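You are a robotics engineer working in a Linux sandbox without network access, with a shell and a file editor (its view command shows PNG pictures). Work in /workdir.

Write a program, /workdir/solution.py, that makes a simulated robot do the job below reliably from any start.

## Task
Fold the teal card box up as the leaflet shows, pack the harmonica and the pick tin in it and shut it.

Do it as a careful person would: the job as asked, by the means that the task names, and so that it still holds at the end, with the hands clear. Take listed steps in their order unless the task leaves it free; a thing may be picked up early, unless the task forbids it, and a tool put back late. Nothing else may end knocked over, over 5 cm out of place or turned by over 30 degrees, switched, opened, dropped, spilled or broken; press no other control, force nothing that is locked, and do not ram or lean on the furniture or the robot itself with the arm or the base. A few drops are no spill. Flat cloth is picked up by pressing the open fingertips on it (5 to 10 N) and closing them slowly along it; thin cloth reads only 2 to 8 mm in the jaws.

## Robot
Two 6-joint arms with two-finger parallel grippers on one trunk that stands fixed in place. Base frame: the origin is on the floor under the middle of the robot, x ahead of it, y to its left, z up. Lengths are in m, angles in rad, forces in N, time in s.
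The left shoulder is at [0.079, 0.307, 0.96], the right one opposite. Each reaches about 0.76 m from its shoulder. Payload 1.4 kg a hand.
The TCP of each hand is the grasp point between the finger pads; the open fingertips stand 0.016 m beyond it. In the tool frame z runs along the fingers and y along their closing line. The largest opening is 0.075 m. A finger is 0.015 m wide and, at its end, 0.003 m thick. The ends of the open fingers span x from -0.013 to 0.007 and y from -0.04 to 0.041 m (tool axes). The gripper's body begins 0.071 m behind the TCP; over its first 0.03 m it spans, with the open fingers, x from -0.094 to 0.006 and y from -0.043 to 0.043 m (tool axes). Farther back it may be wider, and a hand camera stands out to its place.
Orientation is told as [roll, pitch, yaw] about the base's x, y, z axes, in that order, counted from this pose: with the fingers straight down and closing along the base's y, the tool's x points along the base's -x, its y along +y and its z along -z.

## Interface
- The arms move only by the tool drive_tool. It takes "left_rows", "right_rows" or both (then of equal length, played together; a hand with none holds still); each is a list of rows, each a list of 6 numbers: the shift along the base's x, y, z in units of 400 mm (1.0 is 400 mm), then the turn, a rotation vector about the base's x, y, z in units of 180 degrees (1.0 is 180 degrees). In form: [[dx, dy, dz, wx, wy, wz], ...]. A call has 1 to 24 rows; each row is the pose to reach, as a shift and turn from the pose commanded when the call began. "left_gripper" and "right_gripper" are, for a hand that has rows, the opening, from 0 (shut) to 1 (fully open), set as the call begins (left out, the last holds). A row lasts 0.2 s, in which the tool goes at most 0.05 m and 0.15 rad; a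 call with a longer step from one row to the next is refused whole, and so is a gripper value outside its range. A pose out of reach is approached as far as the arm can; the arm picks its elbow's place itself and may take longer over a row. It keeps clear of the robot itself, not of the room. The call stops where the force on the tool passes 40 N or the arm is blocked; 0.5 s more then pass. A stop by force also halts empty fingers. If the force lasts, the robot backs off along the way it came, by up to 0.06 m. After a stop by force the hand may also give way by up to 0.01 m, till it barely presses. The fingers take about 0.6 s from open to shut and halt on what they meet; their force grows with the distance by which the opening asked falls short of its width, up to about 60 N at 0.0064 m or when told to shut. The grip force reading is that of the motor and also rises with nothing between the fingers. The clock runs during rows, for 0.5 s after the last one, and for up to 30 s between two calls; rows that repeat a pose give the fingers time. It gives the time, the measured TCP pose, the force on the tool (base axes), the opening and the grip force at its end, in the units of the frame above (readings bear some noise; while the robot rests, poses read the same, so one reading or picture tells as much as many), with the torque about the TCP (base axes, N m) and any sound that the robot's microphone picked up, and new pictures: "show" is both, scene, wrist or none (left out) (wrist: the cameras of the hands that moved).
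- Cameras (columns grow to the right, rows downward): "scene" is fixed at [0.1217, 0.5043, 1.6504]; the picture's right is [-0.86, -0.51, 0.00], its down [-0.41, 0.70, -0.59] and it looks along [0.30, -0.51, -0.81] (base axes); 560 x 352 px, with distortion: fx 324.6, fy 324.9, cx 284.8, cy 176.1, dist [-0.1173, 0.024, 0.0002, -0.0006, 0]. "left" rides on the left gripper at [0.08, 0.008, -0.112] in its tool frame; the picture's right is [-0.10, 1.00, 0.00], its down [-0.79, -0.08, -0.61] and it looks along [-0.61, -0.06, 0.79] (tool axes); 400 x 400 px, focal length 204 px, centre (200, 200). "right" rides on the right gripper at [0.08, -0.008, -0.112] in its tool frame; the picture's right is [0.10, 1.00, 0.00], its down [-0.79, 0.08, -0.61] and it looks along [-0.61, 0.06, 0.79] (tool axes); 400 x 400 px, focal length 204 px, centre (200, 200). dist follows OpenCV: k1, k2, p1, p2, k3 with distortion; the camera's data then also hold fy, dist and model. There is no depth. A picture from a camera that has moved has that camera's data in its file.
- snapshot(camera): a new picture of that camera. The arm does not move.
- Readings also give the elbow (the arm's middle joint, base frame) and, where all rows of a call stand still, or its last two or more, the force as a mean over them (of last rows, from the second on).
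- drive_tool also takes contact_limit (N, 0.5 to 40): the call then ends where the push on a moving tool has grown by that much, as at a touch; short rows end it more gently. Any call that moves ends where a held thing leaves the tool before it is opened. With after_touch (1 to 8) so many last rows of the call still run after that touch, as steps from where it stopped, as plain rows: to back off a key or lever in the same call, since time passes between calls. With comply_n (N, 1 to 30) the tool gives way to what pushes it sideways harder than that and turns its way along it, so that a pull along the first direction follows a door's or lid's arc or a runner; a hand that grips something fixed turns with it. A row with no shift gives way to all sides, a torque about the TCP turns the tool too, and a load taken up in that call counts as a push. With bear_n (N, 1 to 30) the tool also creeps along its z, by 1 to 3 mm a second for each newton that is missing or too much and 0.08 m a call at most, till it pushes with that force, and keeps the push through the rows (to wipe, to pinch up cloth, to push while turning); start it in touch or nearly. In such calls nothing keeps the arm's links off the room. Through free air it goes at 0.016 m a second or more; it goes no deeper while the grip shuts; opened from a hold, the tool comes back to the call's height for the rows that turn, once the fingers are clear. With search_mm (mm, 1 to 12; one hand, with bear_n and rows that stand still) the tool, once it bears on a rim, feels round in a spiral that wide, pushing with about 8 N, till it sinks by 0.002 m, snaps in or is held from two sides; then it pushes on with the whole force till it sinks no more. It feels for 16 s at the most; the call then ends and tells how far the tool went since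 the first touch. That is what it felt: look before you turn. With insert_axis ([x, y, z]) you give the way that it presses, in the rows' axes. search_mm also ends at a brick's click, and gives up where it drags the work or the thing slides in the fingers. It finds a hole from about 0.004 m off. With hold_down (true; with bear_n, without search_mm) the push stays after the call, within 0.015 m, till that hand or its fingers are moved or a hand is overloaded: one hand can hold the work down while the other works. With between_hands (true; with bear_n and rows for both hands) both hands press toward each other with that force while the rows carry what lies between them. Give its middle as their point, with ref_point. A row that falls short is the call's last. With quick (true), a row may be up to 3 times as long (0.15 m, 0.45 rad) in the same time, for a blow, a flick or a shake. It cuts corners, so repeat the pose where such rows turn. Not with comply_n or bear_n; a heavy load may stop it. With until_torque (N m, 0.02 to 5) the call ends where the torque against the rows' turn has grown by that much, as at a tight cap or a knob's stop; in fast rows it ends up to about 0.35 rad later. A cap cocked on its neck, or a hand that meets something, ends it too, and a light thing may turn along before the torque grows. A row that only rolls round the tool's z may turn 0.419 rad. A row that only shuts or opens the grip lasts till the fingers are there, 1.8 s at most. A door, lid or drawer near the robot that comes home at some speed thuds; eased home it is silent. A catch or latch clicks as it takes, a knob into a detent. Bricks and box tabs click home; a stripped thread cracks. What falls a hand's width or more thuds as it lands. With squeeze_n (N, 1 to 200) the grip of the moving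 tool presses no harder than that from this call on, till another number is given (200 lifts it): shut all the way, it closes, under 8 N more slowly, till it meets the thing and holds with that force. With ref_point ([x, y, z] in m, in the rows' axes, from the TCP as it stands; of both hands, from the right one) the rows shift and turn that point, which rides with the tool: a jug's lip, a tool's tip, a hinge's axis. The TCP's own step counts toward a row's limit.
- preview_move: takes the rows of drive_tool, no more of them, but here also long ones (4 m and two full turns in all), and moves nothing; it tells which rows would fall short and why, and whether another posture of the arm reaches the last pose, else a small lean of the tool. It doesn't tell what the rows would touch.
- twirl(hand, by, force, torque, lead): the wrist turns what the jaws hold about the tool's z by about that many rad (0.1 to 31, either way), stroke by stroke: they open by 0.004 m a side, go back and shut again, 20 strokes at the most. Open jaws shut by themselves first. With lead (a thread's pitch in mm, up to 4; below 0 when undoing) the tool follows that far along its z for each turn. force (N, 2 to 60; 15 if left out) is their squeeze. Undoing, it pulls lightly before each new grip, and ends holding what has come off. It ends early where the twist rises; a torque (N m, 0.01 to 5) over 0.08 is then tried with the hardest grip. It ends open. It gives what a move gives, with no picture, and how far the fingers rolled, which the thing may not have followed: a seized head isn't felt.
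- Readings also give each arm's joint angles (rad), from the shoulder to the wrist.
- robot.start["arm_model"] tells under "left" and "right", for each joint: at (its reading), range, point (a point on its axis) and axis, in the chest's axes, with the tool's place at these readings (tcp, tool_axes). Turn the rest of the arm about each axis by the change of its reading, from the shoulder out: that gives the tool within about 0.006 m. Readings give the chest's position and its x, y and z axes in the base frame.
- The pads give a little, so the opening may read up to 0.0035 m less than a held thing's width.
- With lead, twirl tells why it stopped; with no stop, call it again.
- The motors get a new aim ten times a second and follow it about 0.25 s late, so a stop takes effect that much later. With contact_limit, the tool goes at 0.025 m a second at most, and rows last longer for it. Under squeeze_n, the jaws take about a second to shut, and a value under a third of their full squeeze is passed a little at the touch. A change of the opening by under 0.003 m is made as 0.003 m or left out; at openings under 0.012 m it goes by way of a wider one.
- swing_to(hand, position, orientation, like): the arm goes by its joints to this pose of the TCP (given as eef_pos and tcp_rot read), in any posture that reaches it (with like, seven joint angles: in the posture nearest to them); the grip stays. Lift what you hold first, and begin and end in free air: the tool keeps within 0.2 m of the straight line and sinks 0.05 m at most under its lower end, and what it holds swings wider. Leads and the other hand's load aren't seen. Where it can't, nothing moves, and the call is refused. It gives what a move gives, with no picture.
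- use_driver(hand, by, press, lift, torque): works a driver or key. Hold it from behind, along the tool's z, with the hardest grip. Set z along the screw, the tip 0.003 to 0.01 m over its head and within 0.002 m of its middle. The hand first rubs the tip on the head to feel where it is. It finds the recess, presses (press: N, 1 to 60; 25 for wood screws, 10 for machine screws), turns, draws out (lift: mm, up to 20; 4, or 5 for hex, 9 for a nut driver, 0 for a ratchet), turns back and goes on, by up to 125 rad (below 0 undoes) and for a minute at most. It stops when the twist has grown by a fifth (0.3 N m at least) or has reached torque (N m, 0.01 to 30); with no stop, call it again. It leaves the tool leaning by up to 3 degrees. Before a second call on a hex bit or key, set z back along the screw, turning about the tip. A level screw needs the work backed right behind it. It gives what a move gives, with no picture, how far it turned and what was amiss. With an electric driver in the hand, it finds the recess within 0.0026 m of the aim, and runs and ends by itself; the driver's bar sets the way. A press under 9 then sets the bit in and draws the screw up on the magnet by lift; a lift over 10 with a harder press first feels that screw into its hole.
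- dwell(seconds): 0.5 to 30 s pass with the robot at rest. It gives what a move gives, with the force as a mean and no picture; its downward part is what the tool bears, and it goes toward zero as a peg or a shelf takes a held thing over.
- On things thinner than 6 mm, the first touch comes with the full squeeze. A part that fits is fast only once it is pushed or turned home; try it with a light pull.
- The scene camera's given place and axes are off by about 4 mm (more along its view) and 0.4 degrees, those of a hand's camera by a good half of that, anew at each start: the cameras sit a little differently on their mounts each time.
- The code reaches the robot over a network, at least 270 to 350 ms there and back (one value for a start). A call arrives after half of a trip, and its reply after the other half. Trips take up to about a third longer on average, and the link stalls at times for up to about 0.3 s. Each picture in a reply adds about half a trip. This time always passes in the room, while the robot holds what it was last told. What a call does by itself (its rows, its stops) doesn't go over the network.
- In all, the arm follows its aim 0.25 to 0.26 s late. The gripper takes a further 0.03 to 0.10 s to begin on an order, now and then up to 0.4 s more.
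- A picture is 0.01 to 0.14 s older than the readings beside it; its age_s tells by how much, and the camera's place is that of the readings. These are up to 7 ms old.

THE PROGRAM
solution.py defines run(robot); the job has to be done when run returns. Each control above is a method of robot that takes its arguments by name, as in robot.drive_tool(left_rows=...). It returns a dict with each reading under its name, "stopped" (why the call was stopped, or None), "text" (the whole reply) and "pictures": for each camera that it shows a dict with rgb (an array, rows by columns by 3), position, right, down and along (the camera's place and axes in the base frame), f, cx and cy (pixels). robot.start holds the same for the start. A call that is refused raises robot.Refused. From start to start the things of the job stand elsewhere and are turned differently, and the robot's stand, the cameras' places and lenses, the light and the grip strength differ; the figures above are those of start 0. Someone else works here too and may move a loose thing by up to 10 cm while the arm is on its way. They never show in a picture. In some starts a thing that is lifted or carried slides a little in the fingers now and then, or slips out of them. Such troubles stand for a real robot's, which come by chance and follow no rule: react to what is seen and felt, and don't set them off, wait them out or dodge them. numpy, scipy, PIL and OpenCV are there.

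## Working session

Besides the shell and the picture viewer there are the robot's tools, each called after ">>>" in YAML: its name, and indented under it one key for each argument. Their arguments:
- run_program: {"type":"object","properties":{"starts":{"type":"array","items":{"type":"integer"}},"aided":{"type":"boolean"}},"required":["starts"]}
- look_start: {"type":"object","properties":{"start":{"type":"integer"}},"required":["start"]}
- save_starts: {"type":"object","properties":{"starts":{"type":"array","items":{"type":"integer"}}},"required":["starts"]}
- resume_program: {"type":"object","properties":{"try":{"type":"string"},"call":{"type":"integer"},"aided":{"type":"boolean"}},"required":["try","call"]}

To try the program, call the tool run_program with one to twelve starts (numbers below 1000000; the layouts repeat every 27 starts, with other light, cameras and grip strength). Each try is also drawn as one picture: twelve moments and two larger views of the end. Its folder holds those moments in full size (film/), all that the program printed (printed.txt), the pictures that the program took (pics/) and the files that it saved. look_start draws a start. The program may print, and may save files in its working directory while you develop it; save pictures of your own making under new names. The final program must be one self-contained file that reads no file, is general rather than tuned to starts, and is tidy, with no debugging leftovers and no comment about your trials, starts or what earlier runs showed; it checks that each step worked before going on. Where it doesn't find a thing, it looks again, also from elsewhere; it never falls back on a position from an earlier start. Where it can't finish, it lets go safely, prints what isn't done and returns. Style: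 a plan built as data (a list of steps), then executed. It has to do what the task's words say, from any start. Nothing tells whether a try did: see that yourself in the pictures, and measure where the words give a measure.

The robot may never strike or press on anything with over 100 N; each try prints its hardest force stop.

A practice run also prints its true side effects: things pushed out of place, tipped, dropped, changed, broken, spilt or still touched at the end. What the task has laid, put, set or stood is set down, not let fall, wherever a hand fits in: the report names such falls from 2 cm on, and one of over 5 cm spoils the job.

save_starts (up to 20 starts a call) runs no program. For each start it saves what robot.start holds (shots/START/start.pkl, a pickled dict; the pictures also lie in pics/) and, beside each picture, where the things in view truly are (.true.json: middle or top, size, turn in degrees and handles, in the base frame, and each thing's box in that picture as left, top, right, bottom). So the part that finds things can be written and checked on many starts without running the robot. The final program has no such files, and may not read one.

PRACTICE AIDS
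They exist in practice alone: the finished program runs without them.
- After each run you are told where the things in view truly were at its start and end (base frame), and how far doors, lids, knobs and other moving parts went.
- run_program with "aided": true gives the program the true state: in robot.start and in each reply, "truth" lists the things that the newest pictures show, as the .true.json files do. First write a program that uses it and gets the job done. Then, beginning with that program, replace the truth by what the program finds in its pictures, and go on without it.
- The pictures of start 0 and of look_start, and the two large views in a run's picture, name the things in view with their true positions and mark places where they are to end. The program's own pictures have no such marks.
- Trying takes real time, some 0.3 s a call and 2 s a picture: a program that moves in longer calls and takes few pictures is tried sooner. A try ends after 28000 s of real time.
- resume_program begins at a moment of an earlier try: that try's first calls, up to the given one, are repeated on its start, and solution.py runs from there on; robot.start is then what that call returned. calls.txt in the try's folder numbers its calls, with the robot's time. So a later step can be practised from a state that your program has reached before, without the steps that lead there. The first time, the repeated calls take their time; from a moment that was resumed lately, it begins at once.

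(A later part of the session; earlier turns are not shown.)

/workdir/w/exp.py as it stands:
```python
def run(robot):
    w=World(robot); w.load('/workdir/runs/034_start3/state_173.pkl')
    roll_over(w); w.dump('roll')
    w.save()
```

View /workdir/w/m.png

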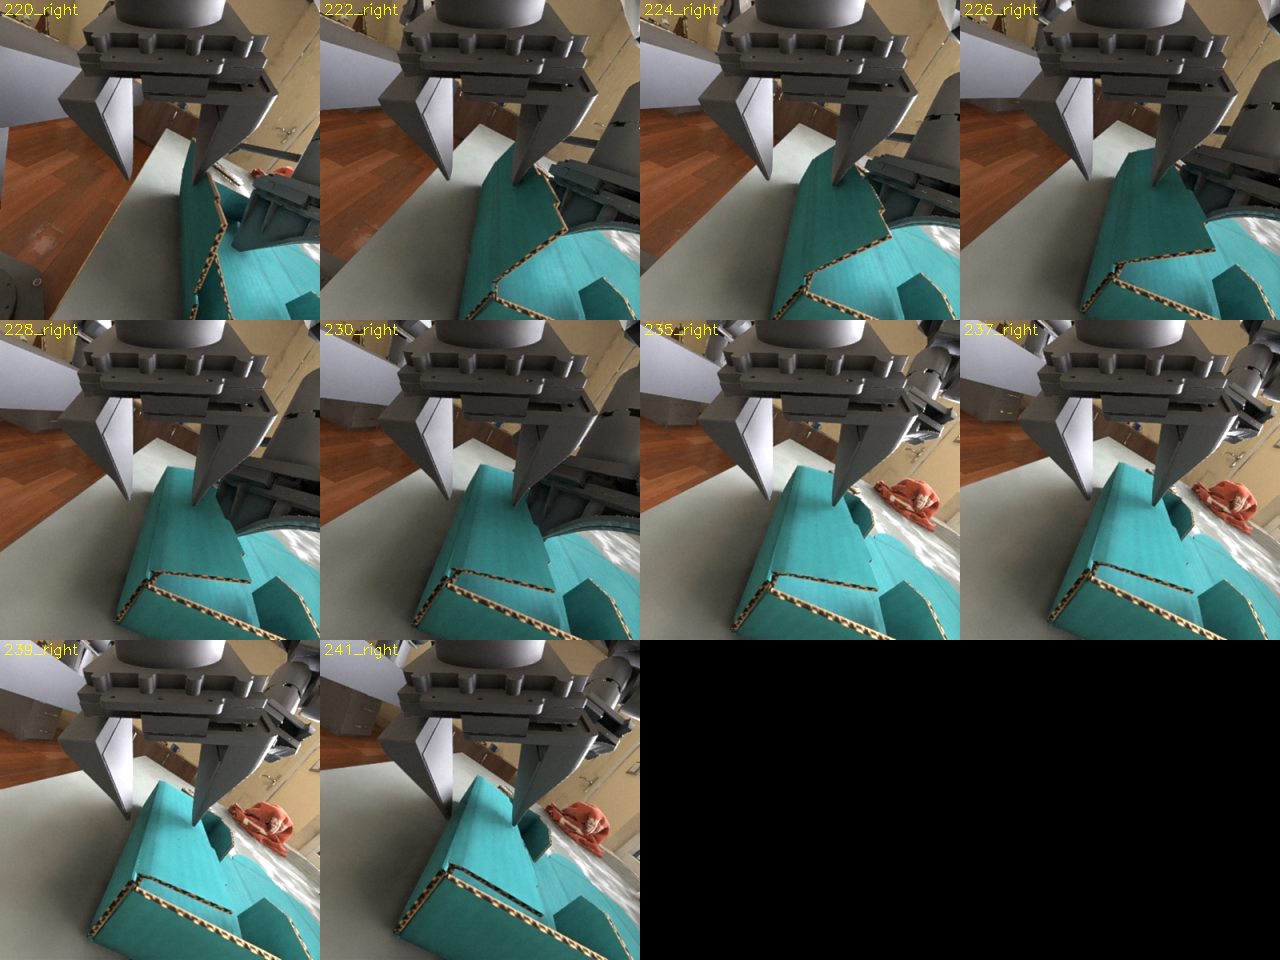

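```bash
cd /workdir; ls; ls w; wc -l w/*.py; cat w/mk.sh; cat w/lib.py
```

```text
pics
runs
shots
solution.py
start0
w
L
a.py
b.py
c.py
cal.pkl
dev.py
exp.py
ik.py
k.py
lib.py
lib0.py
m.png
mk.sh
mont.py
s0.png
steps.py
vis.py
world.py
   10 w/a.py
   16 w/b.py
   24 w/c.py
   40 w/dev.py
    4 w/exp.py
    7 w/ik.py
   15 w/k.py
  108 w/lib.py
   14 w/lib0.py
   14 w/mont.py
   95 w/steps.py
  166 w/vis.py
  135 w/world.py
  648 total
#!/bin/bash
cd /workdir; cat w/lib.py w/vis.py w/world.py w/dev.py w/steps.py w/exp.py > solution.py
import numpy as np, cv2, json, pickle, os, time
from scipy.spatial.transform import Rotation as Rot
from scipy.optimize import least_squares
np.set_printoptions(precision=4,suppress=True,linewidth=200)
R0=np.diag([-1.,1,-1])
A=np.array
def rpy2R(r): return Rot.from_euler('xyz',r).as_matrix()@R0
def R2rpy(R): return Rot.from_matrix(R@R0).as_euler('xyz')
def rv(v): return cv2.Rodrigues(np.array(v,float))[0]
def lg(R): return Rot.from_matrix(R).as_rotvec()
def Rz(d): return rv([0,0,np.radians(d)])
def Rx(d): return rv([np.radians(d),0,0])
def Ry(d): return rv([0,np.radians(d),0])
def unit(v): v=np.array(v,float); return v/np.linalg.norm(v)
def frame(z,x):
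    z=unit(z); y=unit(np.cross(z,x)); return np.c_[np.cross(y,z),y,z]
def ray(p,uv):
    uv=np.array(uv,float).reshape(-1,1,2)
    K=np.array([[p['f'],0,p['cx']],[0,p.get('fy',p['f']),p['cy']],[0,0,1.]])
    n=cv2.undistortPoints(uv,K,np.array(p.get('dist',np.zeros(5)),float)).reshape(-1,2)
    return n[:,:1]*p['right']+n[:,1:]*p['down']+p['along']
def onz(p,uv,z):
    d=ray(p,uv); return p['position']+d*((z-p['position'][2])/d[:,2:])
class Kin:
    def __init__(s,m,chest):
        k=[0,1,3,4,5,6]
        s.at=A(m['at'])[k]; s.rng=A(m['range'])[k]; s.pt=A(m['point'])[k]+chest; s.ax=A([unit(a) for a in A(m['axis'])[k]])
        s.p=A(m['tcp'])+chest; s.R=Rot.from_matrix(A(m['tool_axes']).T).as_matrix()
    def fk(s,q,jac=False):
        R=np.eye(3); t=np.zeros(3); ax=[]; pt=[]
        for i in range(6):
            ax.append(R@s.ax[i]); pt.append(R@s.pt[i]+t)
            r=rv(s.ax[i]*(q[i]-s.at[i])); t=t+R@(s.pt[i]-r@s.pt[i]); R=R@r
        p=R@s.p+t
        if jac:
            ax=A(ax); return p,R@s.R,np.r_[np.cross(ax,p-A(pt)).T,ax.T]
        return p,R@s.R
    def ik(s,p,R,q):
        q=A(q,float)
        for _ in range(60):
            pp,RR,J=s.fk(q,True); e=np.r_[p-pp,lg(R@RR.T)*.2]; J=J*A([1,1,1,.2,.2,.2])[:,None]
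            if np.linalg.norm(e)<1e-5: break
            d=np.linalg.solve(J.T@J+1e-4*np.eye(6),J.T@e); d*=min(1,.4/abs(d).max())
            q=np.clip(q+d,s.rng[:,0],s.rng[:,1])
        return q,np.linalg.norm(e)
class Bot:
    def __init__(s,robot,cmd=None):
        s.r=robot; s.o=robot.start; s.log=[]
        s.cmd=cmd or {h:s.pose(h) for h in('left','right')}
        s.f=open('log.txt','w'); s.n=0
    def say(s,*a): print(*a,file=s.f,flush=True)
    def pose(s,h): return A(s.o[h+'_eef_pos']),rpy2R(s.o[h+'_tcp_rot'])
    def take(s,o,what=''):
        s.o=o; s.n+=1
        s.log.append((what,o,dict(s.cmd)))
        extra=[l for l in o['text'].split('\n') if not l.startswith(('left_','right_','chest','time:')) and 'joints allow' not in l]
        m=f"#{s.n} t={o['time']} "
        for h in('left','right'):
            if h in what:
                p,R=s.pose(h)
                m+=f"{h[0]} {np.round(p*1e3,1).tolist()} e{np.round((p-s.cmd[h][0])*1e3,1).tolist()} {np.degrees(np.linalg.norm(lg(R@s.cmd[h][1].T))):.1f}d F{o[h+'_wrist_force']} w{o[h+'_width']*1e3:.1f} "
        s.say(m.replace(', ',','),*extra)
        return o
    def save(s): pickle.dump(s.log,open('log.pkl','wb'))
    def swing(s,h,p,R,**k):
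        try: o=s.r.swing_to(hand=h,position=[float(x) for x in p],orientation=[float(x) for x in R2rpy(R)],**k)
        except s.r.Refused as e: s.say('refused',h,p,e); return None
        s.cmd[h]=(A(p,float),R); return s.take(o,'swing '+h)
    def snap(s,c):
        o=s.r.snapshot(camera=c); s.n+=1; s.log.append(('snap',{**s.o,**o},dict(s.cmd))); s.say(f'#{s.n} snap',c); return o
    def rows(s,paths,grip={},**k):
        n=max(len(v) for v in paths.values())
        for i in range(0,n,24):
            kw=dict(k)
            if i+24<n: kw.pop('show',None)
            for h,v in paths.items():
                v=(list(v)+[v[-1]]*n)[:n][i:i+24]; p0,Q=s.cmd[h]
                kw[h+'_rows']=[[float(x) for x in np.r_[(p-p0)/.4,lg(R@Q.T)/np.pi]] for p,R in v]
                if h in grip: kw[h+'_gripper']=float(grip[h])
                s.cmd[h]=v[-1]
            o=s.take(s.r.drive_tool(**kw),'drive '+' '.join(paths))
            if o['stopped'] or 'out of reach' in o['text']:
                s.save(); raise RuntimeError('stopped')
                for h in s.cmd: s.cmd[h]=s.pose(h)
                s.aim={h:s.true(h) for h in s.cmd}
                break
        return o
    def line(s,a,b,step=.03,rstep=.12):
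        w=lg(b[1]@a[1].T); n=int(max(1,np.ceil(np.linalg.norm(b[0]-a[0])/step),np.ceil(np.linalg.norm(w)/rstep)))
        return [(a[0]+(b[0]-a[0])*i/n,rv(w*i/n)@a[1]) for i in range(1,n+1)]
    def go(s,h,p=None,R=None,d=None,step=.03,g=None,hold=0,**k):
        a=s.cmd[h]; p=a[0] if p is None else A(p,float); R=a[1] if R is None else R
        if d is not None: p=p+A(d)
        v=s.line(a,(p,R),step); v+=[v[-1]]*hold
        return s.rows({h:v},{} if g is None else {h:g},**k)
def camR(p): return Rot.from_matrix(np.c_[p['right'],p['down'],p['along']]).as_matrix()
def project(p,P,pos=None,R=None):
    c=(A(P)-(p['position'] if pos is None else pos))@(camR(p) if R is None else R)
    n=c[...,:2]/np.maximum(c[...,2:],1e-3)
    if 'dist' in p:
        k1,k2,p1,p2,k3=p['dist']; x,y=n[...,0],n[...,1]; r=x*x+y*y; rc=np.minimum(r,2); g=1+k1*rc+k2*rc*rc+k3*rc**3
        n=np.stack([x*g+2*p1*x*y+p2*(r+2*x*x),y*g+p1*(r+2*y*y)+2*p2*x*y],-1)
    return n*A([p['f'],p.get('fy',p['f'])])+A([p['cx'],p['cy']])
def angles(b,cam='scene',only=None):
    o=b.r.snapshot(camera=cam); b.n+=1; b.log.append(('snap',{**b.o,**o},dict(b.cmd)))
    d={''.join(w[0] for w in t['name'].split()[3:]):round(t['now']) for t in o.get('truth',[]) if 'now' in t}
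    bx=[(t['centre'],t['yaw'],t['tilt']) for t in o.get('truth',[]) if t['name']=='teal card box']
    b.say(f'#{b.n} {cam}',' '.join(f'{k}={v}' for k,v in d.items() if v or k==only),*bx); return d
```

```bash
cd /workdir; cat w/vis.py; cat w/world.py
```

```text
from scipy.ndimage import map_coordinates
TABLE=.75; THICK=.0016
def mirror(poly): return [(-x,y) for x,y in poly[::-1]]
def both(half): return half+mirror(half)
SIDE=[(86.5,-53.3),(134,-53.3),(134,53.3),(86.5,53.3)]
FEAR=[(89,-53.3),(89,-111.6),(122.3,-111.6),(132.2,-92),(132.2,-53.3)]
BEAR=[(89,53.3),(131.8,53.3),(131.8,87.4),(122.1,106.5),(89,106.5)]
WING=[(82,108),(90,110),(99.5,117.9),(109.4,130.7),(120.8,151.8),(120.8,184.2),(82,200.2)]
# name: parent, point on the crease, axis, outline in the flat blank (mm)
PANELS={'base':(None,(0,0),(1,0),both([(86.5,-56.5),(86.5,56.7)])),
 'rs':('base',(86.5,0),(0,-1),SIDE),'ls':('base',(-86.5,0),(0,1),mirror(SIDE)),
 'rfe':('rs',(110,-53.3),(-1,0),FEAR),'lfe':('ls',(-110,-53.3),(-1,0),mirror(FEAR)),
 'rbe':('rs',(110,53.3),(1,0),BEAR),'lbe':('ls',(-110,53.3),(1,0),mirror(BEAR)),
 'fw':('base',(0,-56.5),(-1,0),both([(87,-103.8),(87,-56.5)])),
 'wt':('fw',(0,-103.8),(-1,0),both([(84.5,-110.5),(84.5,-103.8)])),
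 'iw':('wt',(0,-110.5),(-1,0),both([(81.5,-155.5),(84.4,-110.5)])),
 'bw':('base',(0,56.7),(1,0),both([(87,56.7),(87,103.6)])),
 'l':('bw',(0,103.6),(1,0),both([(83,103.6),(83,206.8)])),
 'lf':('l',(0,206.8),(1,0),both([(77.3,206.8),(65.6,245.2)])),
 'rlw':('l',(82,155),(0,-1),WING),'llw':('l',(-82,155),(0,1),mirror(WING))}
NAMES=list(PANELS); IDX={n:i for i,n in enumerate(NAMES)}
def _samples():
    pts,out,own=[],[],[]; planes=[]
    for i,n in enumerate(NAMES):
        poly=A(PANELS[n][3],float)*1e-3; hs=[]
        for a,b in zip(poly,np.roll(poly,-1,0)):
            L=np.linalg.norm(b-a); nr=A([b[1]-a[1],a[0]-b[0]])/L; hs.append([*nr,nr@a])
            k=max(1,int(L/.004))
            for t in (np.arange(k)+1)/(k+1):
                q=a+(b-a)*t
                if n=='iw' and nr[1]<-.99: q=A([q[0],-.1574 if .032<abs(q[0])<.064 else -.1544])
                pts.append([*q,0]); out.append([*nr,0]); own.append(i)
        planes.append(A(hs))
    return A(pts),A(out),A(own),planes
EDGE,OUT,OWN,HALF=_samples()
def frames(v):
    """v: x,y,z,rx,ry,yaw, then the crease angles -> each panel's rotation and shift."""
    R=np.zeros((len(NAMES),3,3)); t=np.zeros((len(NAMES),3))
    R[0]=rv([0,0,v[5]])@rv([v[3],v[4],0]); t[0]=v[:3]
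    for i,n in enumerate(NAMES[1:],1):
        par,c,ax,_=PANELS[n]; k=IDX[par]; c=A([c[0],c[1],0])*1e-3; r=rv([ax[0]*v[5+i],ax[1]*v[5+i],0])
        R[i]=R[k]@r; t[i]=t[k]+R[k]@(c-r@c)
    return R,t
def boxvec(x,y,yaw,**ang):
    v=np.zeros(5+len(NAMES)); v[:6]=x,y,TABLE+THICK/2,0,0,np.radians(yaw)
    for n,a in ang.items(): v[5+IDX[n]]=np.radians(a)
    return v
def cast(R,t,o,d):
    """Distances along rays d from o to each panel (inf where missed)."""
    D=np.full((len(d),len(NAMES)),np.inf)
    for i in range(len(NAMES)):
        oo=(o-t[i])@R[i]; dd=d@R[i]; s=-oo[2]/np.where(abs(dd[:,2])<1e-9,1e-9,dd[:,2])
        q=oo[:2]+dd[:,:2]*s[:,None]
        hit=(s>0)&(q@HALF[i][:,:2].T<HALF[i][:,2]+3e-4).all(1); D[hit,i]=s[hit]
    return D
def teal(rgb):
    f=rgb.astype('f4'); return ((f[...,1]+f[...,2])/2-f[...,0])/(f.sum(-1)/3+20)
def cuboid(x,y,z): return A([(a,b,c) for a in x for b in y for c in z],float)*1e-3
def hand_hulls(w):
    w=w*500; H=[]
    for m in (1,-1):
        tip=cuboid((-10,6),(m*w,m*(w+3)),(16,)); mid=cuboid((-24,6),(m*w,m*(w+9)),(-15,)); hi=cuboid((-45,6),(m*w,m*(w+21)),(-48,)); top=cuboid((-85,6),(m*w,m*(w+23)),(-71,))
        H+=[np.r_[tip,mid],np.r_[mid,hi],np.r_[hi,top],cuboid((-85,6),(0,m*(w+23)),(-71,-80))]
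    H+=[cuboid((-90,6),(-41,41),(-71,-100)),cuboid((-75,-12),(-31,31),(-105,-250))]
    return H
CAMERA=[cuboid((68,92),(-20,20),(-124,-100)),np.r_[cuboid((70,78),(-12,12),(-118,-110)),cuboid((-14,-12),(-5,5),(-140,-130))]]
def fill_hull(mask,p,P,pos,R):
    c=(P-pos)@R; near=.01
    if (c[:,2]<near).all(): return
    if (c[:,2]<near).any():
        a,b=c[c[:,2]>=near],c[c[:,2]<near]
        s=(a[:,None,2:]-near)/(a[:,None,2:]-b[None,:,2:]); c=np.r_[a,(a[:,None]+(b[None]-a[:,None])*s).reshape(-1,3)]
    uv=np.clip(project(p,c,np.zeros(3),np.eye(3)),-8000,8000)
    cv2.fillConvexPoly(mask,cv2.convexHull(np.round(uv).astype(np.int32)),1)
def sample(img,uv): return map_coordinates(img,[uv[...,1]-.5,uv[...,0]-.5],order=1,cval=np.nan)
class View:
    def __init__(s,name,pic,o):
        s.name=name; s.pic=pic; s.o=o; s.pos=A(pic['position'],float); s.R=camR(pic)
        s.teal=cv2.GaussianBlur(teal(pic['rgb']),(0,0),.6)
        s.lum=cv2.GaussianBlur(np.log(pic['rgb'][...,1:].astype('f4').mean(-1)+8),(0,0),.6)
        s.mask=np.zeros(s.teal.shape,'u1')
        for h in ('left','right'):
            p,R=A(o[h+'_eef_pos']),rpy2R(o[h+'_tcp_rot']); m=np.zeros_like(s.mask)
            for H in hand_hulls(o[h+'_width'])+(CAMERA if h!=name else []): fill_hull(m,pic,H@R.T+p,s.pos,s.R)
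            if h!=name:
                for a,b,r in ((p+R@[-.044,0,-.24],A(o[h+'_elbow']),.045),(A(o[h+'_elbow']),A([.07,.3 if h=='left' else -.3,.93]),.05)):
                    fill_hull(m,pic,np.r_[a+cuboid(*[(-r*1e3,r*1e3)]*3),b+cuboid(*[(-r*1e3,r*1e3)]*3)],s.pos,s.R)
            k=9 if h==name else 5 if name=='scene' else 19
            s.mask|=cv2.dilate(m,np.ones((k,k),'u1'))
        s.mask=s.mask.astype('f4')
    def proj(s,P,cam=None): return project(s.pic,P,*(cam or (s.pos,s.R)))
def outline(v,view,cam):
    """The visible edge samples: index, face offset, picture point, picture normal, and what lies behind (-1: no card)."""
    R,t=frames(v); pos,C=cam; Ro=R[OWN]
    P=np.einsum('nij,nj->ni',Ro,EDGE)+t[OWN]; N=np.einsum('nij,nj->ni',Ro,OUT); Z=Ro[:,:,2]
    d=P-pos; dist=np.linalg.norm(d,axis=1); d/=dist[:,None]; cs=(d*Z).sum(1)
    side=-np.sign(cs)*THICK/2; P=P+Z*side[:,None]
    uv=view.proj(P,cam); tg=view.proj(P+np.cross(Z,N)*1e-3,cam)-uv; n=np.c_[tg[:,1],-tg[:,0]]; ln=np.linalg.norm(n,axis=1)+1e-9; n/=ln[:,None]
    n*=np.sign(((view.proj(P+N*1e-3,cam)-uv)*n).sum(1))[:,None]
    h,w=view.teal.shape
    ok=(d@C[:,2]>.3)&(uv>3).all(1)&(uv<(w-3,h-3)).all(1)&(abs(cs)>.12)
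    k=np.flatnonzero(ok); k=k[sample(view.mask,uv[k])==0]
    T=np.cross(Z[k],N[k]); e=np.cross(T,d[k]); e/=np.linalg.norm(e,axis=1)[:,None]+1e-9; e*=np.sign((e*N[k]).sum(1))[:,None]
    px=1/view.pic['f']
    D=cast(R,t,pos,d[k]-e*px); D[np.arange(len(k)),OWN[k]]=np.inf
    seen=D.min(1)>dist[k]-.0015
    D=np.minimum(cast(R,t,pos,d[k]+e*px*3),cast(R,t,pos,d[k]+e*px*1.5)); D[np.arange(len(k)),OWN[k]]=np.inf
    behind=np.where(np.isfinite(D.min(1)),D.argmin(1),-1); gap=D.min(1)-dist[k]
    flat=(behind>=0)&(abs((R[behind][:,:,2]*Z[k]).sum(1))>.93)&(gap<.012)
    keep=seen&~flat&~((behind>=0)&(gap<-.012)); k=k[keep]
    return k,side[k],uv[k],n[k],behind[keep]
def match(view,uv,n,behind,reach,inner=True):
    """Offsets along the normals to the best edge in the picture, and weights."""
    s=np.arange(-reach-1,reach+1.01,.25); q=uv[:,None]+n[:,None]*s[:,None]
    bad=~(sample(view.mask,q)==0); sil=behind<0
    T=sample(view.teal,q); T[bad]=np.nan; L=sample(view.lum,q)
    g=np.where(sil[:,None],(T[:,:-8]-T[:,8:])/.3*(T[:,:-8]>.15),abs(L[:,:-8]-L[:,8:])/.25*(np.minimum(T[:,:-8],T[:,8:])>.08)*inner)
    g=np.nan_to_num(g); s=s[4:-4]
    k=(g*np.exp(-.5*(s/(1.2*reach))**2)).argmax(1); best=g[np.arange(len(k)),k]
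    w=np.clip((best-.3)/.4,0,1)*(k>0)*(k<len(s)-1)*np.where(sil,1,.5)
    return s[k],w
def shift_search(view,uv,n,behind,reach):
    sil=behind<0; uv,n=uv[sil],n[sil]
    if len(uv)<20: return np.zeros(2)
    T=cv2.GaussianBlur(np.clip(view.teal/.35,0,1),(0,0),2); T[view.mask>0]=np.nan
    g=np.arange(-reach,reach+1,2.); S=np.stack(np.meshgrid(g,g),-1).reshape(-1,1,2)
    sc=np.nan_to_num(sample(T,uv[::2]+S-5*n[::2])-sample(T,uv[::2]+S+5*n[::2])).sum(1)
    return S[(sc*(1-.1*(np.linalg.norm(S[:,0],axis=1)/reach)**2)).argmax(),0]
def fit(views,state,x,sigma,reaches,pre=0,inner=True,deps=None):
    """Robust edge fit. state(x,i) gives the box vector and view i's camera; sigma is x's prior spread about its start."""
    x=A(x,float); x0=x.copy(); sigma=A(sigma,float)
    for it,reach in enumerate(reaches):
        M=[]
        for i,view in enumerate(views):
            v,cam=state(x,i); k,side,uv,n,behind=outline(v,view,cam)
            sh=shift_search(view,uv,n,behind,pre) if pre and it==0 else np.zeros(2)
            s,w=match(view,uv+sh,n,behind,reach,inner); L=EDGE[k]+np.outer(side,[0,0,1])
            def res(x,i=i,view=view,k=k,L=L,n=n,to=uv+sh+n*s[:,None]):
                v,cam=state(x,i); R,t=frames(v)
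                return ((view.proj(np.einsum('nij,nj->ni',R[OWN[k]],L)+t[OWN[k]],cam)-to)*n).sum(1)
            r=res(x); J=np.zeros((len(k),len(x)))
            for j in (range(len(x)) if deps is None else deps[i]):
                e=np.zeros(len(x)); e[j]=1e-5; J[:,j]=(res(x+e)-r)/1e-5
            M.append((r,J,w,k,behind))
        r,J,w=[np.concatenate([m[j] for m in M]) for j in range(3)]; dx=np.zeros(len(x)); ww=w
        for c in np.geomspace(reach+pre*(it==0),max(.6,reach/5),7):
            ww=w/(1+((r+J@dx)/c)**2)/max(1.5,c)**2; H=J.T@(J*ww[:,None])+np.diag(sigma**-2)
            dx=-np.linalg.solve(H,J.T@(ww*r)+(x-x0)/sigma**2)
        x=x+dx
    good=[(m[2]>0)&(abs(m[0]+m[1]@dx)<1.3) for m in M]
    return x,H,[(m[3],g,m[4]) for m,g in zip(M,good)]
def nudge(view,d,cam=None):
    """The camera turned by d[3:] about the fingertips and shifted by d[:3]."""
    pos,R=cam or (view.pos,view.R); c=pos+R[:,2]*.14*(view.name!='scene'); r=rv(d[3:])
    return c+r@(pos-c)+d[:3],r@R
def draw(view,v,cam=None,sc=2,good=None):
    cam=cam or (view.pos,view.R); im=cv2.resize(view.pic['rgb'][...,::-1],None,fx=sc,fy=sc,interpolation=cv2.INTER_CUBIC)
    k,side,uv,n,behind=outline(v,view,cam); s,w=match(view,uv,n,behind,3)
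    cv2.drawContours(im,[(c*sc).astype(np.int32) for c in cv2.findContours(view.mask.astype('u1'),cv2.RETR_LIST,cv2.CHAIN_APPROX_SIMPLE)[0]],-1,(255,0,0),1)
    for q,b,g in zip(uv,behind,(w>0)&(abs(s)<1.3)): cv2.circle(im,tuple(int(a) for a in q*sc),1,((0,255,255) if b<0 else (255,255,255)) if g else (0,0,255),-1)
    return im if view.name=='scene' else im[::-1,::-1].copy()
def mont(ims,cols,f='/workdir/w/m.png'):
    H=max(i.shape[0] for i in ims); W=max(i.shape[1] for i in ims)
    ims=[cv2.copyMakeBorder(i,0,H-i.shape[0],0,W-i.shape[1],0) for i in ims]
    while len(ims)%cols: ims.append(ims[0]*0)
    cv2.imwrite(f,np.vstack([np.hstack(ims[i:i+cols]) for i in range(0,len(ims),cols)]))
HANDS=('left','right'); SGN={'left':-1,'right':1}; OTHER={'left':'right','right':'left'}
JOINTS=[0,1,3,4,5,6]; Q0=A([0,.3,1.6,1.2,1.57,0])
TIP=A([-.002,0,.016]); STIFF=A([80,75,75,10.5,10.3,10.3]); Z3=np.zeros(3)
class Arm(Kin):
    def __init__(s,m,chest):
        super().__init__(m,chest); s.off=np.zeros(6); s.mount=np.zeros(3); s.q=Q0.copy(); s.cmd=None; s.aim=None
    def fix(s,q,off):
        p0,Q=s.fk(q); p1,R=s.fk(q+off); r=R@Q.T; return r,p1-r@p0
    def solve(s,p,R,q=None):
        for q0 in ([] if q is None else [q])+[Q0]:
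            q,e=s.ik(p,R,q0)
            if e<3e-4: break
        return q,e
def tool(h,lean=0,to=0,roll=0):
    """Orientation in the box frame. roll: about the vertical from camera-toward-robot; lean: degrees off vertical, the wrist toward azimuth `to` (0: -Y, 90: the hand's own side)."""
    m=SGN[h]; R=Rz(roll*m)@frame([0,0,-1],[0,-1,0]); d=Rz(to*m)@[0,-1,0]
    return rv(np.cross([0,0,1],d)*np.radians(lean))@R
class World(Bot):
    def __init__(s,robot):
        s.r=robot; s.o=robot.start; s.log=[]; s.f=open('log.txt','w'); s.n=0
    def begin(s):
        o=s.o; s.arm={h:Arm(o['arm_model'][h],A(o['chest position'])) for h in HANDS}
        s.cmd={h:s.pose(h) for h in HANDS}; s.aim=dict(s.cmd); s.box=None
    def dump(s,name):
        d={k:v for k,v in s.__dict__.items() if k not in('r','f','log','o','arm')}; d['arm']={h:a.__dict__ for h,a in s.arm.items()}
        pickle.dump(d,open(f'state_{s.n}.pkl','wb')); s.say(f'== {name} done at call {s.n}')
    def load(s,f):
        d=pickle.load(open(f,'rb')); arms=d.pop('arm'); s.__dict__.update(d); s.arm={}
        for h in arms: s.arm[h]=Arm.__new__(Arm); s.arm[h].__dict__.update(arms[h])
    def joints(s,h,o=None): return A((o or s.o)[h+'_joint angles'])[JOINTS]
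    def true(s,h):
        p,R=s.pose(h); r,t=s.arm[h].fix(s.joints(h),s.arm[h].off); return r@p+t,r@R
    def cam(s,view,off=None,mount=None):
        if view.name=='scene': return nudge(view,s.scene_fix)
        a=s.arm[view.name]; r,t=a.fix(s.joints(view.name,view.o),a.off if off is None else off)
        return r@(view.pos+rpy2R(view.o[view.name+'_tcp_rot'])@(a.mount if mount is None else mount))+t,r@view.R
    def view(s,c):
        o=s.snap(c); V=View(c,o['pictures'][c],s.o); V.truth=o.get('truth'); s.log[-1][1]['box']=s.box; return V
    def B(s,x,y,z): return A([*s.box[:2],TABLE])+rv([0,0,s.box[5]])@A([x,y,z])*1e-3
    def inbox(s,P): return (P-A([*s.box[:2],TABLE]))@rv([0,0,s.box[5]])*1e3
    def at(s,P,R,t=TIP,F=Z3):
        Rb=rv([0,0,s.box[5]]); R=Rb@R; return s.B(*P)-R@t,R,Rb@A(F,float)
    def tip(s,h,t=TIP): p,R=s.true(h); return s.inbox(p+R@t)
    def toread(s,h,poses,quiet=False):
        a=s.arm[h]; q=s.joints(h)+a.off; out=[]
        for p,R,*F in poses:
            q,e=a.solve(p,R,q); lead=-a.off
            for _ in range(12):
                if abs(q[5]+lead[5])<a.rng[5,1]-.04: break
                Q=R@rv([0,0,-.04*np.sign(q[5]*(a.ax[5]@a.R[:,2]))]); p,R=p+(R-Q)@TIP,Q; q,e=a.solve(p,R,q)
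            if F and np.any(F[0]): lead=lead+a.fk(q,True)[2].T@np.r_[F[0],np.cross(R@TIP,F[0])]/STIFF
            if not quiet and (e>3e-4 or (q+lead<a.rng[:,0]).any() or (q+lead>a.rng[:,1]).any()): s.say('  !! reach',h,np.round(s.inbox(p)),f'{e*1e3:.1f}',np.round(q+lead,2))
            r,t=a.fix(q,lead); out.append((r@p+t,r@R))
        return out
    def take(s,o,what=''):
        s.o=o; s.n+=1; s.log.append((what,o,dict(s.cmd)))
        extra=[l for l in o['text'].split('\n') if not l.startswith(('left_','right_','chest','time:')) and 'joints allow' not in l and not l.startswith('stops so far')]
        m=f"#{s.n} "
        for h in HANDS:
            if h in what:
                p,R=s.pose(h); Rb=rv([0,0,s.box[5]]); f=lambda v:','.join(f'{a:.0f}' for a in v)
                m+=f"{h[0]} {f(s.tip(h))} e {f((p-s.cmd[h][0])@Rb*1e3)} F {f(A(o[h+'_wrist_force'])@Rb)} w{o[h+'_width']*1e3:.1f} "
        s.say(m,*extra); return o
    def jump(s,h,pose):
        o=s.swing(h,*s.toread(h,[pose])[0])
        if o: s.aim[h]=pose
        return o
    def move(s,paths,grip={},step=.03,hold=0,t=TIP,**k):
        """paths: hand -> list of true TCP poses; the fingertips go straight between them."""
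        n=max(map(len,paths.values())); out={h:[] for h in paths}; last=dict(s.aim); full=lambda v:(*v,Z3)[:3]
        for i in range(n):
            seg={h:(full(last[h]),full(v[min(i,len(v)-1)])) for h,v in paths.items()}
            m=max(max(1,int(np.ceil(max((np.linalg.norm(b[0]-a[0])+np.linalg.norm(b[2]-a[2])*.004)/step,(np.linalg.norm(lg(b[1]@a[1].T))+np.linalg.norm(b[2]-a[2])*.02)/.13)))) for a,b in seg.values())
            for h,(a,b) in seg.items():
                w=lg(b[1]@a[1].T); pa,pb=a[0]+a[1]@t,b[0]+b[1]@t
                for j in range(1,m+1): R=rv(w*j/m)@a[1]; out[h].append((pa+(pb-pa)*j/m-R@t,R,a[2]+(b[2]-a[2])*j/m))
                last[h]=b
        s.aim=last
        return s.rows({h:s.toread(h,v+[v[-1]]*hold) for h,v in out.items()},grip,**k)
    def path(s,h,pts,R,t=TIP,g=None,**k):
        """pts: (x,y,z[,fx,fy,fz][,R])"""
        P=[]
        for p in pts:
            if np.ndim(p[-1])==2: R=p[-1]; p=p[:-1]
            P.append(s.at(p[:3],R,t,p[3:] if len(p)>3 else Z3))
        return s.move({h:P},{} if g is None else {h:g},t=t,**k)
    def grip(s,h,g,hold=3,**k): return s.move({h:[s.aim[h]]},{h:g},hold=hold,**k)
    def calibrate(s):
        views=[]; c=s.box[:2]
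        for h in HANDS:
            m=SGN[h]; s.grip(h,0,0); s.jump(OTHER[h],(A([.3,.36*m,.95]),R0))
            for roll,lean,to,d in ((0,15,40,(-40,-20,110)),(60,25,70,(0,-50,90)),(-50,20,20,(-50,-10,90)),(110,25,60,(0,-50,80)),(30,30,90,(-40,-60,120)),(60,8,40,(-40,-70,80))):
                R=Rz(-90)@tool(h,lean,to,roll)
                if s.jump(h,(A([c[0]+d[0]*1e-3,c[1]+m*d[1]*1e-3,TABLE+d[2]*1e-3]),R)): views.append(s.view(h))
        s.jump('right',(A([.3,-.36,.95]),R0)); sc=s.view('scene')
        box=s.box.copy(); M=[]
        for V in views+[sc]:
            x,H,g=fit([V],lambda x,i:(box,nudge(V,x)),np.zeros(6),[.012]*3+[.06]*3,(14,10,6,3,2),pre=36)
            if g[0][1].sum()>60 and g[0][1].mean()>.7:
                M.append((V,nudge(V,x),np.linalg.cholesky(np.linalg.inv(np.linalg.inv(H*4)+np.diag([.0015*(V.name!='scene')+1e-4]*3+[.005*(V.name!='scene')+1e-4]*3)**2)).T))
        def res(x):
            r=rv([0,0,x[2]]); out=[x/A([.02,.02,.05]+([.025]*6+[.0025]*3)*2+[.003]*3+[.005]*3)]
            for V,(pos,R),W in M:
                pos=r@(pos-box[:3])+box[:3]+[x[0],x[1],0]; R=r@R; k=3+9*HANDS.index(V.name) if V.name!='scene' else 21
                p2,R2=nudge(V,x[21:]) if V.name=='scene' else s.cam(V,x[k:k+6],x[k+6:k+9]); L=.14*(V.name!='scene')
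                out.append(W@np.r_[p2+R2[:,2]*L-pos-R[:,2]*L,lg(R2@R.T)])
            return np.concatenate(out)
        x=least_squares(res,np.zeros(27),x_scale=.01,loss='soft_l1',f_scale=2).x
        s.box[[0,1,5]]+=x[:3]; s.scene_fix=x[21:]
        for h,k in zip(HANDS,(3,12)):
            a=s.arm[h]; a.off,a.mount=x[k:k+6],x[k+6:k+9]; s.say(h,np.round(np.degrees(a.off),2),np.round(a.mount*1e3,1))
            r,t=a.fix(s.joints(h),a.off); s.aim[h]=(r@s.cmd[h][0]+t,r@s.cmd[h][1])
        s.say('calibrated',len(M),s.box[:2],np.degrees(s.box[5]))
    def truth(s,cams=HANDS,use=True):
        T={}
        for c in cams:
            V=s.view(c); T.update({t['name']:t for t in V.truth})
        d={''.join(w[0] for w in n.split()[3:]):t['now'] for n,t in T.items() if 'now' in t and 'teal' in n}
        b=T.get('teal card box')
        s.log[-1][1]['alltruth']=T
        s.say('   T',' '.join(f'{k}={v:.0f}' for k,v in d.items() if abs(v)>1),b and (b['centre'],b['yaw'],b['tilt']))
        if use:
            for k,v in d.items(): s.box[5+IDX[k]]=np.radians(v)
            if b: s.box[:2]=b['centre'][:2]; s.box[5]=np.radians(b['yaw'])
        return d
    def push(s,h,P,t=TIP,tol=1.5,n=4,gain=.8,along=None,cap=10,**k):
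        """Bring the fingertip to P (box mm) against a load by pushing harder."""
        for _ in range(n):
            e=A(P,float)-s.tip(h,t)
            if along is not None: e=unit(along)*max(0,e@unit(along))
            if np.linalg.norm(e)<tol: break
            p,R,F=(*s.aim[h],Z3)[:3]; J=s.arm[h].fk(s.joints(h),True)[2][:3]; e=rv([0,0,s.box[5]])@e*1e-3; C=J@(J/STIFF).T
            F=F+gain*(np.linalg.solve(C,e) if along is None else e*(e@e)/(e@C@e))
            s.move({h:[(p,R,F*min(1,cap/np.linalg.norm(F)))]},**k)
        return P-s.tip(h,t)
```

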